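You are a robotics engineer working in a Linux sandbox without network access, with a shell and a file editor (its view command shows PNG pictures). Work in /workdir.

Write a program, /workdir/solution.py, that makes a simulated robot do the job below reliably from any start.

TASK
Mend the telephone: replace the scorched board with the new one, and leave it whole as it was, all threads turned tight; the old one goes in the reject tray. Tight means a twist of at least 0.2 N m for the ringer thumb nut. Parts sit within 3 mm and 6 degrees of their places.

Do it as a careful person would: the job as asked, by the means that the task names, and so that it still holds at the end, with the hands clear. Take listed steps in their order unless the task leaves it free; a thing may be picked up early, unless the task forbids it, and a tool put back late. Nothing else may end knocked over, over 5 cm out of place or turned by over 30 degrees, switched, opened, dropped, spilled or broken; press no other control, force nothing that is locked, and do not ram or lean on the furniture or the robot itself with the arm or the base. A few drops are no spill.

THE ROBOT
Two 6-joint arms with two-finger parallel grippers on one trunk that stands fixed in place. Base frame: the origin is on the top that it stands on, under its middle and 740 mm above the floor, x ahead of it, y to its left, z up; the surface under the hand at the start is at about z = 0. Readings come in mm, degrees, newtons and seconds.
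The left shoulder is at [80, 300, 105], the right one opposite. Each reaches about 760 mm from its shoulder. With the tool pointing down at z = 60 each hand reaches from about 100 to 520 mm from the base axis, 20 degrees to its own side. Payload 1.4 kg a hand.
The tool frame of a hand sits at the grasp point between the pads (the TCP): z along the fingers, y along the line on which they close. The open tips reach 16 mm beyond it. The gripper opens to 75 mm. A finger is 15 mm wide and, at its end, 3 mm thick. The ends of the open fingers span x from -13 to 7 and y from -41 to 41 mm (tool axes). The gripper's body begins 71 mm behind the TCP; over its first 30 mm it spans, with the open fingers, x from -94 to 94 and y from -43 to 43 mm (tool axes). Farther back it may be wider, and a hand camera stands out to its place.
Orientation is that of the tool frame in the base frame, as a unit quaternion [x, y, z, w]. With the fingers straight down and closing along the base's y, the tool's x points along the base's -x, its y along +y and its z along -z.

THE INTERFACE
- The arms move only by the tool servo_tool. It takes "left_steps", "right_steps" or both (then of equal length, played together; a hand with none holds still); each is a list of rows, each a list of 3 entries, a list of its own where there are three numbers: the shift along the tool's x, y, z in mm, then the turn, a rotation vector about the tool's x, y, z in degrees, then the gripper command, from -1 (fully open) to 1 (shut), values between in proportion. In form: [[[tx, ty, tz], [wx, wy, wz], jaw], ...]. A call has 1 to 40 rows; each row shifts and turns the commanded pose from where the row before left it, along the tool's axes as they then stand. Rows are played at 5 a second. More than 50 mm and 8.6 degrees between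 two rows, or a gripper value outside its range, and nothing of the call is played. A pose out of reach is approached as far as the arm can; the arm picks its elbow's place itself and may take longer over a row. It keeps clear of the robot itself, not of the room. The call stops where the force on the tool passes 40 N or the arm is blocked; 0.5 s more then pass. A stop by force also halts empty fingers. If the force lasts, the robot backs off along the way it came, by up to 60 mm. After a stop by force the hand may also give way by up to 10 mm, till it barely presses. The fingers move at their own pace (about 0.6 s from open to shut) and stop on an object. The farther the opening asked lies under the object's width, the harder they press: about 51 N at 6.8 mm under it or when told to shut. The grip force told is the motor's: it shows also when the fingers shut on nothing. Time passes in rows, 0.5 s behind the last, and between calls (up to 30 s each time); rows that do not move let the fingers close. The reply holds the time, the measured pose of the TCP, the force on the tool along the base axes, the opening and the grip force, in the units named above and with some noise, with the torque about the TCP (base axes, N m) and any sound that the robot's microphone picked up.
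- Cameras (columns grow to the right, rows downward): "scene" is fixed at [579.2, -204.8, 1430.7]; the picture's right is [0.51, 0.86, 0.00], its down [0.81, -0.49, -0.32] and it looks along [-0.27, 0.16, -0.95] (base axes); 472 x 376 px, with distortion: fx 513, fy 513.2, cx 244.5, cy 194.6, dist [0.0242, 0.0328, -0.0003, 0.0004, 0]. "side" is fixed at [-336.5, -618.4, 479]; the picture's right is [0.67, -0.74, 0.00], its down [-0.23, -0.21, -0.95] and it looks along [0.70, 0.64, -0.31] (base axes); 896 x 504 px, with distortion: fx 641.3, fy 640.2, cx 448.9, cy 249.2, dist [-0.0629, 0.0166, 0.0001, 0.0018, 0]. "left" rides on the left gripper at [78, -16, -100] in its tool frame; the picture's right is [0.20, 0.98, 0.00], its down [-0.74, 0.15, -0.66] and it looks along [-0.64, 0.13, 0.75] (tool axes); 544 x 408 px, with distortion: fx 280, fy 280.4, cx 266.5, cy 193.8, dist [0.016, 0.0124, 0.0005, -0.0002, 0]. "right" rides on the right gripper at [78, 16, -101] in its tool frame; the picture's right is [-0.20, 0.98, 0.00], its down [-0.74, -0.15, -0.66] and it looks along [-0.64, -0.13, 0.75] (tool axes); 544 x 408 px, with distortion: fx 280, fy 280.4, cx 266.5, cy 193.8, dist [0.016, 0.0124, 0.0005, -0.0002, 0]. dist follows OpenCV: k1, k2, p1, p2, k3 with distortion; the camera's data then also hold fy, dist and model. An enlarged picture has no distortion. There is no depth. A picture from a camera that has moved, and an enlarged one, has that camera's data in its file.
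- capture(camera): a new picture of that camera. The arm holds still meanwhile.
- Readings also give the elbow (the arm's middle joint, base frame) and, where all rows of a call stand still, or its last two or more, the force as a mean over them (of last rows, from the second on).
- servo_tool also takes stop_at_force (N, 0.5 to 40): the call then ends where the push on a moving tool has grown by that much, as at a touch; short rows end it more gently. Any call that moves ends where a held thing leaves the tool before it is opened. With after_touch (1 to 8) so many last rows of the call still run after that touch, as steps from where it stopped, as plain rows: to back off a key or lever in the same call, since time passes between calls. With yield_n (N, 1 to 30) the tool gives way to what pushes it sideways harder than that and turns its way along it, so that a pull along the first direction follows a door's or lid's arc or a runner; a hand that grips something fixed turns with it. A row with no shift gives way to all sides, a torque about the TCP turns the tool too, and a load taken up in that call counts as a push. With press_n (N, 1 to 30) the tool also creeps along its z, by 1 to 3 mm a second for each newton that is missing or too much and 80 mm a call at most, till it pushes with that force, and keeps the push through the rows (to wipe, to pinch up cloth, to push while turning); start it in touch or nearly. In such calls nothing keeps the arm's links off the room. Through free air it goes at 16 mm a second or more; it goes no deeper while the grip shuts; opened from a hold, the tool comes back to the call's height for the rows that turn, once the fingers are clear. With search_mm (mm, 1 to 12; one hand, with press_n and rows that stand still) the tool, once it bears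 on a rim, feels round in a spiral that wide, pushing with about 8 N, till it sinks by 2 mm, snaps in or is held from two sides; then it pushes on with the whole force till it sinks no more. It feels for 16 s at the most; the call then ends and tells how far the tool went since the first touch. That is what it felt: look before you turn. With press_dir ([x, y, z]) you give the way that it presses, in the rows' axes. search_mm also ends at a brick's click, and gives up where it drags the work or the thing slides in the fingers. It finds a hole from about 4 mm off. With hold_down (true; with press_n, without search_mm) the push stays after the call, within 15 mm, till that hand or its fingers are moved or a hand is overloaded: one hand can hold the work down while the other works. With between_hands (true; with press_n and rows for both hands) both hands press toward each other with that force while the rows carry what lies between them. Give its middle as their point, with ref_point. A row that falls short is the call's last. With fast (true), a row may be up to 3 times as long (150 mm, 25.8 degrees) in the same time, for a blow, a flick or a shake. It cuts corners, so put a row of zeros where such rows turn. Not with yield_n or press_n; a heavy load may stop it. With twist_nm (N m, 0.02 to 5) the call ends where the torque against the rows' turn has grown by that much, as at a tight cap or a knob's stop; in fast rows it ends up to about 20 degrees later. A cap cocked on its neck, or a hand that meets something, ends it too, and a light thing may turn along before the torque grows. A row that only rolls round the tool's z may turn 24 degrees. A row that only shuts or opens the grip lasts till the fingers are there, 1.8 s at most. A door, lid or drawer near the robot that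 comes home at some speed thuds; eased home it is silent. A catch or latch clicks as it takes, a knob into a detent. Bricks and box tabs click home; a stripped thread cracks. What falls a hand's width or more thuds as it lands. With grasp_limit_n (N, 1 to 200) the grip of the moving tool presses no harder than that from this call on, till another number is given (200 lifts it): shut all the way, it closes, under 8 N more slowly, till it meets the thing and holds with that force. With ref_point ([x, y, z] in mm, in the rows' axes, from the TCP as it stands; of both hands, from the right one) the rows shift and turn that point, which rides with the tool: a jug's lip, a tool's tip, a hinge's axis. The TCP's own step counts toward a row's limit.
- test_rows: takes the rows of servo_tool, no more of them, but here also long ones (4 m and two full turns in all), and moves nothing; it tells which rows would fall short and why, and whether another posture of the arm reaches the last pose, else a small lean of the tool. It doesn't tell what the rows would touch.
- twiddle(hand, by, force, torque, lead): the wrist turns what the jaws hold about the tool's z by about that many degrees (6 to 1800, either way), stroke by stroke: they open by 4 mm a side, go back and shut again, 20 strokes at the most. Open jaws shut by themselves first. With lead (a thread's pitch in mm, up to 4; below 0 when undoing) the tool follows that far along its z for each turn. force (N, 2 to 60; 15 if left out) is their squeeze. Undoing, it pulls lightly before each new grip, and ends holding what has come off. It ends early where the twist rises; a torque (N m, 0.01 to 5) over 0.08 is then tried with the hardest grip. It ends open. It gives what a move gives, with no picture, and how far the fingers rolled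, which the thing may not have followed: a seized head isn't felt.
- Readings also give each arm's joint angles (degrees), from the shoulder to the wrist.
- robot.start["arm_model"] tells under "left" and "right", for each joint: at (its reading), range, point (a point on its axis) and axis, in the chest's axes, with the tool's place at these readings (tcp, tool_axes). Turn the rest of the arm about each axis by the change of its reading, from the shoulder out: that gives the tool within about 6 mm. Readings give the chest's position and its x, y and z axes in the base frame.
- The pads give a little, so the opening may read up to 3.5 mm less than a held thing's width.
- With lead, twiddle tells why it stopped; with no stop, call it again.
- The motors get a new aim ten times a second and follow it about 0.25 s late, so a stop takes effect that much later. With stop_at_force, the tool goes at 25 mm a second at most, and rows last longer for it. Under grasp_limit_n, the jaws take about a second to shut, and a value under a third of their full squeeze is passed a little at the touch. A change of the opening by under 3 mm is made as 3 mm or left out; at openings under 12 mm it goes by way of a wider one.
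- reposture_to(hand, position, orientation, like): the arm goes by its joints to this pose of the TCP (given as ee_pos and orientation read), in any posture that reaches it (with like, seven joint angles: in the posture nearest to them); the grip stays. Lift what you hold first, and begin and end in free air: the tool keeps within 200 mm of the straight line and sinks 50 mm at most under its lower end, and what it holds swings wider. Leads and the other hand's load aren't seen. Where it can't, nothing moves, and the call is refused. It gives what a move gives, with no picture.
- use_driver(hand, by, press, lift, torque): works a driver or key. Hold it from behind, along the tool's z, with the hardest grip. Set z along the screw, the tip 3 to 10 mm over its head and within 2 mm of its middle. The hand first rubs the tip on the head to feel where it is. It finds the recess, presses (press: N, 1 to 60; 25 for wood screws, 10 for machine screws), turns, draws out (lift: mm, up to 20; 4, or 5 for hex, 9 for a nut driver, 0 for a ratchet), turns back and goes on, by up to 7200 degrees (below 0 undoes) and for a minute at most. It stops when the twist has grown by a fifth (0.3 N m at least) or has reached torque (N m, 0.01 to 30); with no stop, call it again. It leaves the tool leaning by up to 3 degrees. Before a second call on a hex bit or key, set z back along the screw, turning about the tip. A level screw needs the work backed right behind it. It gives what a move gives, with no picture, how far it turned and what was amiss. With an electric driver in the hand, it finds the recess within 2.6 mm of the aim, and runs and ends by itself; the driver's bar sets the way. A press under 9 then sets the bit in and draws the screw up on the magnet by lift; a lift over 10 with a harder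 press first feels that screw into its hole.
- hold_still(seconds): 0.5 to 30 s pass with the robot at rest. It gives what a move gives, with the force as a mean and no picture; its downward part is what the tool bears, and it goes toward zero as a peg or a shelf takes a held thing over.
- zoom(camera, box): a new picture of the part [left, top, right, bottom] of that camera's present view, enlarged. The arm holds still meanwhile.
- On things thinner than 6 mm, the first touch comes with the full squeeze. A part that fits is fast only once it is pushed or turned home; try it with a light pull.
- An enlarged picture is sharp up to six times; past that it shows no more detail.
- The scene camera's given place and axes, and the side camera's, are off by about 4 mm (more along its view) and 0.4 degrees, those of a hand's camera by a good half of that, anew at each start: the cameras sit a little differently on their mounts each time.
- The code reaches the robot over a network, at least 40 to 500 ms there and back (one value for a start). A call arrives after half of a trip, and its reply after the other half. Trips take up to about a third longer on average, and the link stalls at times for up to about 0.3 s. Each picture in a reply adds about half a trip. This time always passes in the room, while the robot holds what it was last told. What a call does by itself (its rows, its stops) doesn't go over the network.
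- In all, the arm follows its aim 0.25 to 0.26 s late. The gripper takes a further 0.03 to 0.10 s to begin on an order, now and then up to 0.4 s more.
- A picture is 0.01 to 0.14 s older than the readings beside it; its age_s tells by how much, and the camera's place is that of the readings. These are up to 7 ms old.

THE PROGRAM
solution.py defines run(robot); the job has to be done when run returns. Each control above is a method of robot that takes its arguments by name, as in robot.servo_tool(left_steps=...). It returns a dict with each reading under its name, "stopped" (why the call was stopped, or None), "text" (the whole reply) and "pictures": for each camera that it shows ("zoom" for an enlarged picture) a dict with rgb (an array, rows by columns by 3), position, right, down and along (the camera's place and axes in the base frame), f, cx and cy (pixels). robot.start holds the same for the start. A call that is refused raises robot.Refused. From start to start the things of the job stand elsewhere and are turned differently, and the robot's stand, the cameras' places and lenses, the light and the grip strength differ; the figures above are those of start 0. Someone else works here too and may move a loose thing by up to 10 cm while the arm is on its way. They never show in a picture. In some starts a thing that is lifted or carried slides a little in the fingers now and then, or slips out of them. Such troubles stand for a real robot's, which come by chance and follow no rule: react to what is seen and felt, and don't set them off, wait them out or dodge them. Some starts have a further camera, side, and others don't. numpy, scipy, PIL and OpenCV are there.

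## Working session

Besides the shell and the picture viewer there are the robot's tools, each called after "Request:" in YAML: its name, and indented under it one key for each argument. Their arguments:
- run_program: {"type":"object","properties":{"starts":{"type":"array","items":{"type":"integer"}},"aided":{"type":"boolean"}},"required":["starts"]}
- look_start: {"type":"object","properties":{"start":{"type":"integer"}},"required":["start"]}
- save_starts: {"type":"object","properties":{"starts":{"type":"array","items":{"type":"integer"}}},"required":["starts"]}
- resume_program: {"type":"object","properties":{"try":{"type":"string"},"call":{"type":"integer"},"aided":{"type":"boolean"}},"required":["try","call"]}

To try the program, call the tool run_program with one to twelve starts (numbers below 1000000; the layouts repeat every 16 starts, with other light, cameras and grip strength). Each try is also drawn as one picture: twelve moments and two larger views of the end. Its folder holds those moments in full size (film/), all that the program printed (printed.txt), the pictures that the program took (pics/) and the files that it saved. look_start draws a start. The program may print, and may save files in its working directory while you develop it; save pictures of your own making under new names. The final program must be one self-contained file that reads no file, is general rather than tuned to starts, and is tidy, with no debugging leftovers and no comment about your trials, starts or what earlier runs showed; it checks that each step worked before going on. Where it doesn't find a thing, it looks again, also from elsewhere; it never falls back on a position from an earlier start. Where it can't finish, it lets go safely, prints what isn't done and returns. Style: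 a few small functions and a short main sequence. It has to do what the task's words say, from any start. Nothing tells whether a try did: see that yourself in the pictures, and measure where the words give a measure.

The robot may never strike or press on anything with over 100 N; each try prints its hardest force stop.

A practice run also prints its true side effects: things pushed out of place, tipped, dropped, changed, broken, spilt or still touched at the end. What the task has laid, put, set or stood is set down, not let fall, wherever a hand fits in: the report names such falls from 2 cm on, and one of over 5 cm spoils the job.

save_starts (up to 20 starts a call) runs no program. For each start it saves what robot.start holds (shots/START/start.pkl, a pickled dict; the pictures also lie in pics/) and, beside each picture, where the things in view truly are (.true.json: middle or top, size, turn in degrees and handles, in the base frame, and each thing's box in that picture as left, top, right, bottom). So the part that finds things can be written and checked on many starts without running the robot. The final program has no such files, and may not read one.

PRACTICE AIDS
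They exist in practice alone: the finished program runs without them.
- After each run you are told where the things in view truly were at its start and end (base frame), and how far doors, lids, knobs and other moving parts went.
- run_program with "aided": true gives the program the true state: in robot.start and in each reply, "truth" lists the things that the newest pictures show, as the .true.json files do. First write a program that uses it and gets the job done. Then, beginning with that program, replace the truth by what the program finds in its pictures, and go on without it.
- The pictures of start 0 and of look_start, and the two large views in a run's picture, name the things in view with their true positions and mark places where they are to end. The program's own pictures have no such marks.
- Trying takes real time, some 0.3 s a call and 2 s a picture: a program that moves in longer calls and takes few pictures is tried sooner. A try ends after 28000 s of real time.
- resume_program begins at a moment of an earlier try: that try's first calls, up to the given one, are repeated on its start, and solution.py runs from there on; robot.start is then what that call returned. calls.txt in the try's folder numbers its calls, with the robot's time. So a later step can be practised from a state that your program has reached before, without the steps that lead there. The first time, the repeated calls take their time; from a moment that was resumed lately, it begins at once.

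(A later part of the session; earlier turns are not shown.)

Request:
run_program:
  starts: [2,15,10,1,0]

```text
start 2: the program ran to its end; ended at 51 s after 32 calls; force stops 0; side effects: none; picture: runs/016_start2/film.png
truly, at the start (base frame, mm): telephone base middle [266.0, 94.0, 16.0], turned -58.0 degrees; new board middle [282.0, 376.0, 20.0], turned -98.0 degrees; telephone keypad middle [223.0, 68.0, 41.0], turned -58.0 degrees; telephone handset middle [310.0, 121.0, 95.0], turned -58.0 degrees; telephone housing middle [266.0, 94.0, 62.0], turned -58.0 degrees; reject tray top [345.0, -250.0, 4.0], turned -90.0 degrees; reject tray middle [345.0, -250.0, 16.0], turned -90.0 degrees; antistatic pad middle [282.0, 376.0, 4.0], turned -101.0 degrees; closure cover middle [365.0, -505.0, 22.0], turned 0.0 degrees; leaflet middle [614.0, 170.0, 133.0], turned -86.0 degrees; cover thumb nut middle [359.0, -640.0, 8.0], turned 90.0 degrees; tray thumb nut middle [485.0, -640.0, 8.0], turned 90.0 degrees; cover thumb nut middle [297.0, -640.0, 8.0], turned 90.0 degrees; cover thumb nut middle [235.0, -640.0, 8.0], turned 90.0 degrees
truly, at the end (base frame, mm): telephone base middle [266.0, 94.0, 16.0], turned -58.0 degrees; new board middle [282.0, 376.0, 20.0], turned -98.0 degrees; telephone keypad middle [223.0, 68.0, 41.0], turned -58.0 degrees; telephone handset middle [310.0, 121.0, 95.0], turned -58.0 degrees; telephone housing middle [266.0, 94.0, 62.0], turned -58.0 degrees; reject tray top [345.0, -250.0, 4.0], turned -90.0 degrees; reject tray middle [345.0, -250.0, 16.0], turned -90.0 degrees; antistatic pad middle [282.0, 376.0, 4.0], turned -101.0 degrees; leaflet middle [614.0, 170.0, 133.0], turned -86.0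 degrees; closure cover middle [365.0, -505.0, 22.0], turned 0.0 degrees; tray thumb nut middle [485.0, -640.0, 8.0], turned 90.0 degrees; cover thumb nut middle [297.0, -640.0, 8.0], turned 90.0 degrees; cover thumb nut middle [235.0, -640.0, 8.0], turned 90.0 degrees

start 15: the program ran to its end; ended at 50 s after 32 calls; force stops 0; side effects: none; picture: runs/016_start15/film.png
truly, at the start (base frame, mm): telephone base middle [187.0, 91.0, 16.0], turned -98.0 degrees; new board middle [219.0, 440.0, 20.0], turned -95.0 degrees; telephone keypad middle [137.0, 97.0, 41.0], turned -98.0 degrees; telephone handset middle [239.0, 84.0, 95.0], turned -98.0 degrees; telephone housing middle [187.0, 91.0, 62.0], turned -98.0 degrees; scorched board middle [192.0, 90.0, 30.0], turned -98.0 degrees; reject tray top [345.0, -150.0, 4.0], turned -90.0 degrees; leaflet middle [554.0, 292.0, 133.0], turned -104.0 degrees; closure cover middle [365.0, -405.0, 22.0], turned 0.0 degrees; reject tray middle [345.0, -150.0, 16.0], turned -90.0 degrees; antistatic pad middle [219.0, 439.0, 4.0], turned -98.0 degrees; cover thumb nut middle [421.0, -540.0, 8.0], turned 90.0 degrees; tray thumb nut middle [485.0, -540.0, 8.0], turned 90.0 degrees; cover thumb nut middle [235.0, -540.0, 8.0], turned 90.0 degrees
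truly, at the end (base frame, mm): telephone base middle [187.0, 91.0, 16.0], turned -98.0 degrees; new board middle [219.0, 440.0, 20.0], turned -95.0 degrees; telephone keypad middle [137.0, 97.0, 41.0], turned -98.0 degrees; telephone handset middle [239.0, 84.0, 95.0], turned -98.0 degrees; telephone housing middle [187.0, 91.0, 62.0], turned -98.0 degrees; scorched board middle [192.0, 90.0, 30.0], turned -98.0 degrees; reject tray top [345.0, -150.0, 4.0], turned -90.0 degrees; leaflet middle [554.0, 292.0, 133.0], turned -104.0 degrees; closure cover middle [365.0, -405.0, 22.0], turned 0.0 degrees; reject tray middle [345.0, -150.0, 16.0], turned -90.0 degrees; cover thumb nut middle [421.0, -540.0, 8.0], turned 90.0 degrees; tray thumb nut middle [485.0, -540.0, 8.0], turned 90.0 degrees; antistatic pad middle [219.0, 439.0, 4.0], turned -98.0 degrees

start 10: the program ran to its end; ended at 47 s after 32 calls; force stops 0; side effects: none; picture: runs/016_start10/film.png
truly, at the start (base frame, mm): telephone base middle [327.0, -112.0, 16.0], turned -82.0 degrees; new board middle [264.0, 233.0, 20.0], turned -79.0 degrees; telephone keypad middle [278.0, -119.0, 41.0], turned -82.0 degrees; telephone handset middle [379.0, -105.0, 95.0], turned -82.0 degrees; telephone housing middle [327.0, -112.0, 62.0], turned -82.0 degrees; reject tray top [345.0, -450.0, 4.0], turned -90.0 degrees; antistatic pad middle [264.0, 233.0, 4.0], turned -82.0 degrees; reject tray middle [345.0, -450.0, 16.0], turned -90.0 degrees; leaflet middle [583.0, -16.0, 133.0], turned -88.0 degrees; closure cover middle [365.0, -705.0, 22.0], turned 0.0 degrees
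truly, at the end (base frame, mm): telephone base middle [327.0, -112.0, 16.0], turned -82.0 degrees; new board middle [264.0, 233.0, 20.0], turned -79.0 degrees; telephone keypad middle [278.0, -119.0, 41.0], turned -82.0 degrees; telephone handset middle [379.0, -105.0, 95.0], turned -82.0 degrees; telephone housing middle [327.0, -112.0, 62.0], turned -82.0 degrees; reject tray top [345.0, -450.0, 4.0], turned -90.0 degrees; antistatic pad middle [264.0, 233.0, 4.0], turned -82.0 degrees; reject tray middle [345.0, -450.0, 16.0], turned -90.0 degrees; leaflet middle [583.0, -16.0, 133.0], turned -88.0 degrees; closure cover middle [365.0, -705.0, 22.0], turned 0.0 degrees

start 1: the program ran to its end; ended at 54 s after 32 calls; force stops 0; side effects: none; picture: runs/016_start1/film.png
truly, at the start (base frame, mm): telephone base middle [264.0, -190.0, 16.0], turned -58.0 degrees; new board middle [330.0, 234.0, 20.0], turned -95.0 degrees; telephone keypad middle [221.0, -216.0, 41.0], turned -58.0 degrees; telephone handset middle [308.0, -163.0, 95.0], turned -58.0 degrees; telephone housing middle [264.0, -190.0, 62.0], turned -58.0 degrees; reject tray top [295.0, -450.0, 4.0], turned -90.0 degrees; antistatic pad middle [330.0, 234.0, 4.0], turned -98.0 degrees; leaflet middle [520.0, -111.0, 133.0], turned -87.0 degrees; reject tray middle [295.0, -450.0, 16.0], turned -90.0 degrees; closure cover middle [315.0, -705.0, 22.0], turned 0.0 degrees
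truly, at the end (base frame, mm): telephone base middle [264.0, -190.0, 16.0], turned -58.0 degrees; new board middle [330.0, 234.0, 20.0], turned -95.0 degrees; telephone keypad middle [221.0, -216.0, 41.0], turned -58.0 degrees; telephone handset middle [308.0, -163.0, 95.0], turned -58.0 degrees; telephone housing middle [264.0, -190.0, 62.0], turned -58.0 degrees; reject tray top [295.0, -450.0, 4.0], turned -90.0 degrees; antistatic pad middle [330.0, 234.0, 4.0], turned -98.0 degrees; leaflet middle [520.0, -111.0, 133.0], turned -87.0 degrees; reject tray middle [295.0, -450.0, 16.0], turned -90.0 degrees

start 0: the program ran to its end; ended at 47 s after 32 calls; force stops 0; side effects: none; picture: runs/016_start0/film.png
truly, at the start (base frame, mm): telephone base middle [270.0, 72.0, 16.0], turned -91.0 degrees; new board middle [262.0, 423.0, 20.0], turned -88.0 degrees; telephone keypad middle [220.0, 73.0, 41.0], turned -91.0 degrees; telephone handset middle [322.0, 71.0, 95.0], turned -91.0 degrees; telephone housing middle [270.0, 72.0, 62.0], turned -91.0 degrees; reject tray top [345.0, -250.0, 4.0], turned -90.0 degrees; reject tray middle [345.0, -250.0, 16.0], turned -90.0 degrees; leaflet middle [576.0, 180.0, 133.0], turned -87.0 degrees; antistatic pad middle [262.0, 422.0, 4.0], turned -91.0 degrees; closure cover middle [365.0, -505.0, 22.0], turned 0.0 degrees; cover thumb nut middle [359.0, -640.0, 8.0], turned 90.0 degrees; tray thumb nut middle [485.0, -640.0, 8.0], turned 90.0 degrees; cover thumb nut middle [297.0, -640.0, 8.0], turned 90.0 degrees; cover thumb nut middle [235.0, -640.0, 8.0], turned 90.0 degrees
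truly, at the end (base frame, mm): telephone base middle [270.0, 72.0, 16.0], turned -91.0 degrees; new board middle [262.0, 423.0, 20.0], turned -88.0 degrees; telephone keypad middle [220.0, 73.0, 41.0], turned -91.0 degrees; telephone handset middle [322.0, 71.0, 95.0], turned -91.0 degrees; telephone housing middle [270.0, 72.0, 62.0], turned -91.0 degrees; reject tray top [345.0, -250.0, 4.0], turned -90.0 degrees; reject tray middle [345.0, -250.0, 16.0], turned -90.0 degrees; leaflet middle [576.0, 180.0, 133.0], turned -87.0 degrees; closure cover middle [365.0, -505.0, 22.0], turned 0.0 degrees; antistatic pad middle [262.0, 422.0, 4.0], turned -91.0 degrees; cover thumb nut middle [359.0, -640.0, 8.0], turned 90.0 degrees; tray thumb nut middle [485.0, -640.0, 8.0], turned 90.0 degrees; cover thumb nut middle [297.0, -640.0, 8.0], turned 90.0 degrees; cover thumb nut middle [235.0, -640.0, 8.0], turned 90.0 degrees
```

```bash
cd /workdir/runs; for d in $(ls -d 01[6-9]* 02*); do echo $d; cat $d/log.txt; done
```

```text
016_start0
left zero [-0.03  0.   -0.    0.   -0.   -0.03]
up [-0.08  0.38  0.44  0.17  0.11 -0.09]
in [ -0.12  15.25 -19.42  -4.97   0.13  -0.14]
half [0.09 0.21 0.39 0.14 0.38 0.03] mean [ -0.03  14.96 -19.75  -5.09  -0.07   0.04] [1.3, -0.5, 1.2] [1.1, 0.3, 1.0]
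creep [-0.03 -0.12  0.16 -0.16  0.14 -0.13]
slow [ 0.13  0.43 -0.    0.26  0.13  0.21] mean [  0.11  14.86 -19.63  -5.06  -0.1    0.12]
  step [-0.21  0.19 -0.4   0.21 -0.07 -0.11]
  step [-0.22 -0.13 -0.15 -0.43 -0.27 -0.27]
  step [-0.6  -0.39 -0.31 -0.92 -0.28 -0.53]
  step [-0.6  -0.64 -0.25 -1.11 -0.83 -0.73]
right zero [ 0.03  0.   -0.   -0.    0.    0.03]
up [ 0.18  0.24 -0.1   0.38 -0.14  0.1 ]
in [  0.15  15.24 -20.07  -4.64  -0.13   0.07]
half [ 0.07  0.25  0.17 -0.03  0.46  0.01] mean [  0.23  15.17 -20.01  -4.7   -0.13   0.03] [-0.8, 0.2, -0.8] [-2.3, -0.5, -1.5]
creep [-0.06 -0.02  0.    0.02  0.13 -0.04]
slow [0.25 0.31 0.01 0.26 0.24 0.22] mean [  0.22  15.16 -20.03  -4.72   0.02   0.21]
  step [ 0.07 -0.1   0.07 -0.2  -0.23 -0.08]
  step [-0.27 -0.24 -0.11 -0.58 -0.17 -0.18]
  step [-0.3  -0.76 -0.06 -1.25 -0.46 -0.59]
  step [-0.5  -1.22  0.04 -1.59 -0.9  -0.52]
016_start1
left zero [-0.03  0.03 -0.04  0.01 -0.   -0.03]
up [-0.18  0.5  -0.21  0.46 -0.01  0.14]
in [ -0.04  15.46 -20.2   -4.62  -0.02   0.16]
half [ 0.16  0.74 -0.31  0.79  0.3   0.2 ] mean [  0.09  15.15 -19.92  -4.89  -0.28   0.25] [-1.4, 0.0, -1.5] [1.0, 0.6, 0.1]
creep [ 0.07  0.18 -0.21  0.17  0.11 -0.03]
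slow [ 0.1   0.36 -0.17  0.28  0.32  0.08] mean [ -0.06  15.06 -20.03  -4.86   0.02  -0.14]
  step [-0.25  0.08 -0.09 -0.1   0.28 -0.09]
  step [-0.25 -0.23 -0.01 -0.68 -0.03 -0.26]
  step [-0.41 -0.69  0.05 -0.99 -0.09 -0.44]
  step [-0.64 -0.95 -0.32 -1.29 -0.61 -0.52]
right zero [ 0.01  0.03 -0.04  0.01  0.    0.01]
up [ 0.01  0.47 -0.34  0.28  0.14 -0.05]
in [  0.07  15.44 -20.28  -4.75   0.01  -0.02]
half [0.19 0.16 0.38 0.04 0.26 0.1 ] mean [  0.05  14.95 -19.6   -4.94  -0.04  -0.03] [-0.5, -0.5, 1.0] [-1.7, -0.2, -2.5]
creep [-0.02  0.01 -0.03  0.03  0.   -0.02]
slow [0.17 0.36 0.21 0.24 0.2  0.08] mean [  0.07  14.92 -19.92  -5.17   0.01  -0.01]
  step [-0.11  0.29 -0.25  0.21 -0.1  -0.01]
  step [-0.12  0.1  -0.1  -0.22 -0.42 -0.18]
  step [-0.29 -0.3  -0.16 -0.8  -0.49 -0.36]
  step [-0.63 -0.79  0.1  -1.27 -0.49 -0.71]
016_start10
left zero [-0.06 -0.09  0.11 -0.13  0.    0.06]
up [-0.1   0.19  0.47  0.09  0.12 -0.02]
in [ -0.15  15.19 -19.56  -4.88   0.13  -0.07]
half [ 0.02  0.39 -0.05  0.23  0.43  0.2 ] mean [ -0.16  15.01 -19.86  -4.98   0.03  -0.09] [1.0, -0.3, 0.0] [0.8, -0.4, 0.3]
creep [-0.06 -0.    0.03 -0.02  0.13 -0.04]
slow [ 0.03  0.3  -0.12  0.35  0.44  0.09] mean [ -0.04  14.82 -19.7   -5.24  -0.13   0.12]
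  step [ 0.01  0.08 -0.33  0.13  0.16 -0.31]
  step [-0.38  0.13 -0.55  0.06  0.22 -0.35]
  step [-0.43 -0.12 -0.8  -0.26 -0.06 -0.68]
  step [-0.78 -0.55 -1.08 -0.72 -0.44 -0.75]
right zero [ 0.01  0.   -0.    0.    0.    0.01]
up [ 0.01  0.21 -0.12  0.32  0.05  0.15]
in [  0.01  15.2  -20.09  -4.71   0.05   0.15]
half [0.32 0.35 0.18 0.45 0.27 0.35] mean [ -0.08  15.22 -20.33  -4.66   0.11  -0.16] [-2.0, 0.0, -1.1] [2.0, -0.4, 2.0]
creep [ 0.03 -0.02  0.18 -0.05 -0.01  0.03]
slow [ 0.17  0.49 -0.22  0.47  0.12  0.31] mean [  0.15  15.12 -20.2   -4.91  -0.14   0.16]
  step [-0.16  0.11 -0.12  0.01 -0.08 -0.06]
  step [-0.42  0.04 -0.1  -0.29 -0.02 -0.31]
  step [-0.59 -0.23 -0.19 -0.64 -0.29 -0.63]
  step [-0.68 -0.71 -0.15 -1.23 -0.73 -0.68]
016_start15
left zero [-0.05 -0.11  0.17 -0.17  0.   -0.05]
up [-0.02  0.69  0.12  0.41  0.09  0.07]
in [  0.05  15.24 -19.92  -4.81  -0.03   0.12]
half [ 0.14  0.33 -0.22  0.37  0.54  0.16] mean [  0.03  14.99 -20.    -4.94  -0.24   0.  ] [0.1, 0.2, -0.6] [0.3, 0.0, -0.2]
creep [ 0.02  0.02 -0.03  0.01 -0.    0.02]
slow [ 0.06  0.54 -0.22  0.49  0.23 -0.08] mean [  0.21  15.12 -19.85  -4.87  -0.05   0.1 ]
  step [ 0.   -0.02 -0.14  0.05 -0.21 -0.14]
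  step [-0.35 -0.14 -0.19 -0.26 -0.11 -0.49]
  step [-0.79 -0.69 -0.16 -0.9  -0.2  -0.94]
  step [-0.96 -0.9  -0.26 -1.07 -0.64 -0.84]
right zero [ 0.03  0.03 -0.04  0.01 -0.   -0.09]
up [ 0.    0.66 -0.52  0.73 -0.01  0.02]
in [ -0.06  15.66 -20.55  -4.25   0.13  -0.14]
half [ 0.15  0.59 -0.32  0.82  0.25  0.18] mean [ -0.05  14.99 -19.78  -4.86   0.06  -0.03] [-1.0, 0.4, -0.5] [1.2, -0.5, 0.7]
creep [ 0.07  0.11 -0.1   0.11 -0.   -0.04]
slow [ 0.21  0.58 -0.22  0.57  0.17  0.29] mean [ -0.04  15.09 -20.14  -4.9    0.1    0.05]
  step [-0.2   0.06 -0.03 -0.03 -0.08 -0.09]
  step [ 0.03  0.09 -0.33  0.01 -0.45 -0.15]
  step [-0.4  -0.26 -0.22 -0.56 -0.34 -0.45]
  step [-0.39 -0.7  -0.18 -1.09 -0.89 -0.64]
016_start2
left zero [-0.04  0.02 -0.01 -0.01  0.    0.07]
up [ 0.03  0.56 -0.27  0.46  0.08 -0.02]
in [  0.02  15.39 -20.22  -4.77   0.07   0.09]
half [ 0.39  0.68 -0.35  0.48 -0.04  0.33] mean [  0.07  14.63 -19.85  -4.96   0.01   0.07] [1.5, -0.8, 1.1] [-0.3, 0.4, 1.2]
creep [ 0.02  0.08 -0.07  0.1  -0.12  0.01]
slow [ 0.06  0.52 -0.29  0.4   0.45  0.  ] mean [ -0.16  14.79 -19.82  -5.09   0.23  -0.08]
  step [-0.11  0.04 -0.13  0.21  0.01  0.01]
  step [-0.28  0.16 -0.5  -0.25 -0.06 -0.06]
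  step [-0.45 -0.04 -0.45 -0.8  -0.1  -0.35]
  step [-0.65 -0.55 -0.7  -1.1  -0.35 -0.72]
right zero [-0.    0.02 -0.04  0.01  0.11 -0.01]
up [-0.04  0.44 -0.29  0.37  0.01 -0.01]
in [ -0.08  15.43 -20.26  -4.66   0.14  -0.03]
half [ 0.09  0.32 -0.09  0.28  0.34 -0.04] mean [  0.09  15.5  -20.32  -4.84  -0.16   0.28] [1.9, -0.3, 1.1] [0.6, 0.9, 0.3]
creep [ 0.07 -0.01  0.03 -0.02 -0.   -0.04]
slow [ 0.1   0.56 -0.21  0.45  0.34 -0.03] mean [ -0.07  15.19 -20.1   -5.03   0.12   0.04]
  step [ 0.04 -0.08  0.12 -0.04 -0.12  0.02]
  step [-0.18 -0.09 -0.19 -0.19 -0.29 -0.22]
  step [-0.31 -0.18 -0.59 -0.4  -0.37 -0.37]
  step [-0.58 -0.93 -0.35 -1.17 -0.72 -0.81]ls: cannot access '02*': No such file or directory
```

```bash
cd /workdir; ls; ls dev; cat dev/build.sh
```

```text
dev
pics
runs
shots
solution.py
start0
__pycache__
ba.py
build.sh
dv.py
h.py
models.py
mont.py
p1_vision.py
p2_models.py
p3_arm.py
params.json
prog.py
t1.py
t10.py
t11.py
t12.py
t2.py
t3.py
t4.py
t5.py
t6.py
t7.py
t8.py
t9.py
vis.py
#!/bin/sh
cd /workdir/dev; cat p[0-9]_*.py > prog.py
```

```bash
cd /workdir; cat dev/p1_vision.py
```

```text
"""Mend the telephone: take it apart, swap the scorched board for the new one, and put it together again.

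Things are found by matching solid models to pictures: roughly in the scene camera, exactly in a hand's camera.
Every close look also corrects the model of that arm, whose readings are some millimetres and degrees off.
Poses are 4x4 matrices in the base frame; lengths are in mm and angles in degrees.
"""
import cv2
import numpy as np
from numpy.linalg import inv, norm
from scipy.spatial import ConvexHull
from scipy.spatial.transform import Rotation


class Trouble(Exception):
    """A step did not work."""


# ---------------------------------------------------------------- poses

def spin(axis, angle):
    """The turn, or a stack of turns, about a coordinate axis."""
    c, s = np.cos(np.radians(angle)), np.sin(np.radians(angle))
    i, j = (axis + 1) % 3, (axis + 2) % 3
    M = np.zeros(np.shape(angle) + (4, 4))
    M[..., axis, axis] = M[..., 3, 3] = 1
    M[..., i, i], M[..., j, j], M[..., j, i], M[..., i, j] = c, c, s, -s
    return M


def frame(point=(0, 0, 0), yaw=0.0):
    M = spin(2, yaw + np.zeros(np.shape(point)[:-1]))
    M[..., :3, 3] = point
    return M


def tool(point, heading, tilt):
    """A hand pointing down, its camera on the side away from the heading, its tips leaning toward the heading."""
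    return frame(point, heading) @ spin(1, 180 - tilt)


def raised(M, height):
    return frame(np.multiply.outer(height, (0, 0, 1.0))) @ M


def motion(x):
    """The pose for a shift and a rotation vector."""
    M = frame(x[:3])
    M[:3, :3] = cv2.Rodrigues(np.radians(np.array(x[3:], float)))[0]
    return M


def change(A, B):
    """The shift and rotation vector from pose A to pose B, along A's axes."""
    M = inv(A) @ B
    return np.r_[M[:3, 3], Rotation.from_matrix(M[:3, :3]).as_rotvec(degrees=True)]


def put(M, points):
    return np.asarray(points, float) @ np.swapaxes(M[..., :3, :3], -1, -2) + (M[..., None, :3, 3] if np.ndim(points) > 1 else M[..., :3, 3])


def yaw_of(M):
    return np.degrees(np.arctan2(M[1, 0], M[0, 0]))


def lean_of(M):
    return np.degrees(np.arccos(np.clip(M[2, 2], -1, 1)))


def level(M, height):
    return frame((M[0, 3], M[1, 3], height), yaw_of(M))


def spread(mm, degrees, about=None):
    """Covariance of a pose that may be off by so much along the axes of the pose about, and round its origin."""
    lever = np.eye(6)
    if about is not None:
        lever[:3, :3] = lever[3:, 3:] = about[:3, :3]
        lever[:3, 3:] = np.radians(np.cross(about[:3, 3], about[:3, :3].T).T)
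    return lever @ np.diag(np.r_[np.broadcast_to(mm, 3), np.broadcast_to(degrees, 3)] ** 2.0) @ lever.T


# ---------------------------------------------------------------- matching models to pictures

TABLE_COLOUR = (120, 155, 190)
OPPONENT = np.array([[0.2, 0.2, 0.2], [1, -1, 0], [0.5, 0.5, -1]], np.float32).T
NO_EDGES, OUTLINE, CREASES = range(3)


def tone(rgb):
    """Brightness, red against green and yellow against blue; other light only adds a constant to each."""
    return np.log(np.asarray(rgb, np.float32) + 20) @ OPPONENT


class View:
    """A picture without distortion, with the camera's pose and a mask of where it shows the room."""

    def __init__(self, picture, pose=None):
        self.f, self.centre, self.rgb = picture["f"], np.array([picture["cx"], picture["cy"]]), picture["rgb"]
        self.clear = np.pad(np.ones(np.subtract(self.rgb.shape[:2], 6), np.uint8), 3)
        if "dist" in picture:
            lens = [np.array([[self.f, 0, picture["cx"]], [0, fy, picture["cy"]], [0, 0, 1]]) for fy in (picture["fy"], self.f)]
            maps = cv2.initUndistortRectifyMap(lens[0], np.array(picture["dist"], float), None, lens[1], self.clear.shape[::-1], cv2.CV_32FC1)
            self.rgb = cv2.remap(self.rgb, *maps, cv2.INTER_CUBIC, borderMode=cv2.BORDER_REPLICATE)
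            self.clear &= cv2.remap(self.clear, *maps, cv2.INTER_NEAREST)
        self.pose = pose
        if pose is None:
            self.pose = frame(picture["position"])
            self.pose[:3, :3] = Rotation.from_matrix(np.c_[picture["right"], picture["down"], picture["along"]]).as_matrix()

    def pixels(self, points):
        P = put(inv(self.pose), points)
        return (self.f * P[..., :2] / np.maximum(P[..., 2:], 5) + self.centre).astype(np.float32)

    def cover(self, points, margin):
        """Mask out the convex body with these corners."""
        hull = cv2.convexHull(self.pixels(points).round().astype(np.int32))
        cv2.fillConvexPoly(self.clear, hull, 0)
        cv2.polylines(self.clear, [hull], True, 0, max(1, int(2 * margin * self.f / norm(points.mean(0) - self.pose[:3, 3]))))

    def shows(self, uv):
        return sample(self.clear, uv, cv2.INTER_NEAREST) > 0


def sample(image, uv, how=cv2.INTER_LINEAR):
    grid = np.asarray(uv, np.float32).reshape(-1, uv.shape[-2], 2)
    return cv2.remap(image, grid, None, how).reshape(uv.shape[:-1] + image.shape[2:])


class Shape:
    """A rigid thing made of convex solids, each given as (corners, colour, which of its edges show)."""

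    def __init__(self, solids):
        self.solids, self.tones = solids, tone([colour for _, colour, _ in solids])
        self.points = np.vstack([corners for corners, _, _ in solids])
        self.low, self.high = self.points.min(0), self.points.max(0)
        planes, edges = [], []
        for k, (corners, _, kind) in enumerate(solids):
            hull = ConvexHull(corners)
            normals, ends = hull.equations[:, :3], corners[hull.simplices]
            planes.append(hull.equations[np.unique(hull.equations.round(3), axis=0, return_index=True)[1]])
            for c, beside in enumerate(hull.neighbors.T):
                cos = (normals * normals[beside]).sum(1)
                rows = np.c_[ends[:, c - 1], ends[:, c - 2], normals, normals[beside], (cos < 0.6) & (kind == CREASES), np.full(len(cos), k)]
                edges.append(rows[(beside > np.arange(len(cos))) & (cos < 0.9999) & (kind != NO_EDGES)])
        self.planes, self.edges = np.vstack(planes).astype(np.float32), np.vstack(edges)
        self.first = np.cumsum([0] + [len(p) for p in planes[:-1]])

    def cast(self, eye, points):
        """At what share of the way from the eye to each point each solid is met; inf where it is missed."""
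        rate = (points - eye).astype(np.float32) @ self.planes[:, :3].T
        rate[rate == 0] = 1e-9
        share = -(self.planes @ np.r_[eye, 1]).astype(np.float32) / rate
        near = np.maximum.reduceat(np.where(rate < 0, share, -np.inf), self.first, 1)
        far = np.minimum.reduceat(np.where(rate > 0, share, np.inf), self.first, 1)
        return np.where((near < far) & (near > 0), near, np.inf)


def in_sight(view, points, others):
    """Which points no other thing hides; others holds (shape, pose)."""
    free = np.ones(len(points), bool)
    for shape, M in others:
        back = inv(M)
        free[free] = shape.cast(put(back, view.pose[:3, 3]), put(back, points[free])).min(1) > 0.997
    return free


def outline(view, shape, M, others):
    """Points along the edges of a thing that show in the view, and the edges' directions, in the thing's frame."""
    eye = put(inv(M), view.pose[:3, 3])
    E = shape.edges
    front = [((eye - E[:, :3]) * E[:, k:k + 3]).sum(1) > 0 for k in (6, 9)]
    E = E[(front[0] != front[1]) | (front[0] & (E[:, 12] > 0))]
    along, middle = E[:, 3:6] - E[:, :3], (E[:, :3] + E[:, 3:6]) / 2 - eye
    count = np.minimum(norm(np.cross(along, middle), axis=1) / norm(middle, axis=1) ** 2 * view.f / 4, 400)
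    total = np.r_[0, np.cumsum(count)]
    at = np.arange(0.5, max(total[-1], 1))
    k = np.minimum(np.searchsorted(total, at), len(E)) - 1
    P = E[k, :3] + along[k] * ((at - total[k]) / count[k])[:, None]
    keep = view.shows(view.pixels(put(M, P)))
    P, k = P[keep], k[keep]
    met = shape.cast(eye, P)
    met[np.arange(len(P)), E[k, 13].astype(int)] = np.inf
    keep = (met.min(1) > 1 - 0.4 / norm(P - eye, axis=1)) & in_sight(view, put(M, P), others)
    return P[keep], along[k[keep]] / norm(along[k[keep]], axis=1)[:, None]


def edge_peaks(view, soft, uv, normals, reach):
    """Strength and offset of the picture's edges along a search line through each point."""
    k = np.arange(-reach - 2, reach + 3)
    line = uv[:, None] + k[:, None] * normals[:, None]
    beside = 1.2 * normals[:, None, ::-1] * (1, -1)
    left, middle, right = (sample(soft, line + side * beside) for side in (-1, 0, 1))
    mean = (left + middle + right) / 3
    slope = norm(mean[:, 2:] - mean[:, :-2], axis=2)
    before, here, after = slope[:, :-2], slope[:, 1:-1], slope[:, 2:]
    peak = (here > before) & (here >= after) & view.shows(line[:, 2:-2])
    strength = np.maximum(here - norm(left - right, axis=2)[:, 2:-2] / 1.2, 0) / (mean[:, 2:-2].mean(2) + 40) * peak
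    return strength / (strength + 0.15), k[2:-2] + peak * 0.5 * (before - after) / np.minimum(before + after - 2 * here, -1e-6)


def fit(view, shape, expected, cov, others=(), start=None, reaches=(12, 6, 3)):
    """Move a thing's model onto the picture's edges. Gives the pose, its covariance and how well the edges agree."""
    soft = cv2.GaussianBlur(view.rgb.astype(np.float32), (0, 0), 0.7)
    M, prior = expected if start is None else start, inv(cov)
    for reach in reaches:
        P, along = outline(view, shape, M, others)
        if len(P) < 20:
            return expected, cov, 0.0
        uv, seen = view.pixels(put(M, P)), inv(view.pose) @ M
        normals = (view.pixels(put(M, P + 0.3 * along)) - uv)[:, ::-1] * (1, -1)
        normals /= norm(normals, axis=1)[:, None] + 1e-9
        strength, offset = edge_peaks(view, soft, uv, normals, reach)
        C = put(seen, P)
        pull = (np.c_[normals, -(normals * C[:, :2]).sum(1) / C[:, 2]] * view.f / C[:, 2:]) @ seen[:3, :3]
        J, x, off = np.c_[pull, np.radians(np.cross(P, pull))], np.zeros(6), change(expected, M)
        for sigma in np.geomspace(reach * 0.7, max(reach * 0.25, 0.8), 6):
            votes = strength * np.exp(-0.5 * ((offset - (J @ x)[:, None]) / sigma) ** 2)
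            weight, wanted = votes.max(1), offset[np.arange(len(P)), votes.argmax(1)]
            H = (J.T * weight) @ J / 4 + prior
            x = np.linalg.solve(H, J.T @ (weight * wanted) / 4 - prior @ off)
        M = M @ motion(x)
    return M, inv(H), float(weight.mean())


def speckles(view, shape, M, others, count):
    """Points in sight on a thing and on the table round it, with the tones that they should have."""
    eye, rim = put(inv(M), view.pose[:3, 3]), np.r_[np.full(2, 8 + 0.06 * norm(shape.high - shape.low)), 0]
    P = np.random.default_rng(0).uniform(shape.low - rim, shape.high + rim, (count, 3))
    met = shape.cast(eye, P)
    on = np.isfinite(met.min(1))
    P = put(M, eye + (P - eye) * np.where(on, met.min(1), -eye[2] / np.minimum(P[:, 2] - eye[2], -1))[:, None])
    keep = in_sight(view, P, others)
    return P[keep], np.where(on[:, None], shape.tones[met.argmin(1)], tone(TABLE_COLOUR))[keep]


def scan(view, shape, M, radius, turns, step, others=(), count=400):
    """The best match by colour among poses shifted over the table and turned. Gives its score (1 at best) and pose."""
    grid = np.arange(-(radius // step), radius // step + 1) * step
    shifts = np.stack(np.meshgrid(grid, grid, 0), -1).reshape(-1, 3)
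    shifts = shifts[norm(shifts, axis=1) <= radius]
    tones = cv2.GaussianBlur(tone(view.rgb), (0, 0), max(0.8, 0.4 * step * view.f / norm(M[:3, 3] - view.pose[:3, 3])))
    best = (0.0, M)
    for turned in M @ spin(2, np.array(turns, float)):
        P, wanted = speckles(view, shape, turned, others, count)
        if len(P) < 30:
            continue
        uv = view.pixels(P + shifts[:, None])
        w = view.shows(uv).astype(np.float32)[..., None]
        n = w.sum(1, keepdims=True) + 1e-3
        a, b = ((t - (t * w).sum(1, keepdims=True) / n) * w for t in (sample(tones, uv), wanted))
        score = 2 * (a * b).sum((1, 2)) / ((a * a + b * b).sum((1, 2)) + 1e-3) * np.minimum(n.ravel() / len(P) / 0.4, 1)
        if score.max() > best[0]:
            best = (float(score.max()), frame(shifts[score.argmax()]) @ turned)
    return best
```

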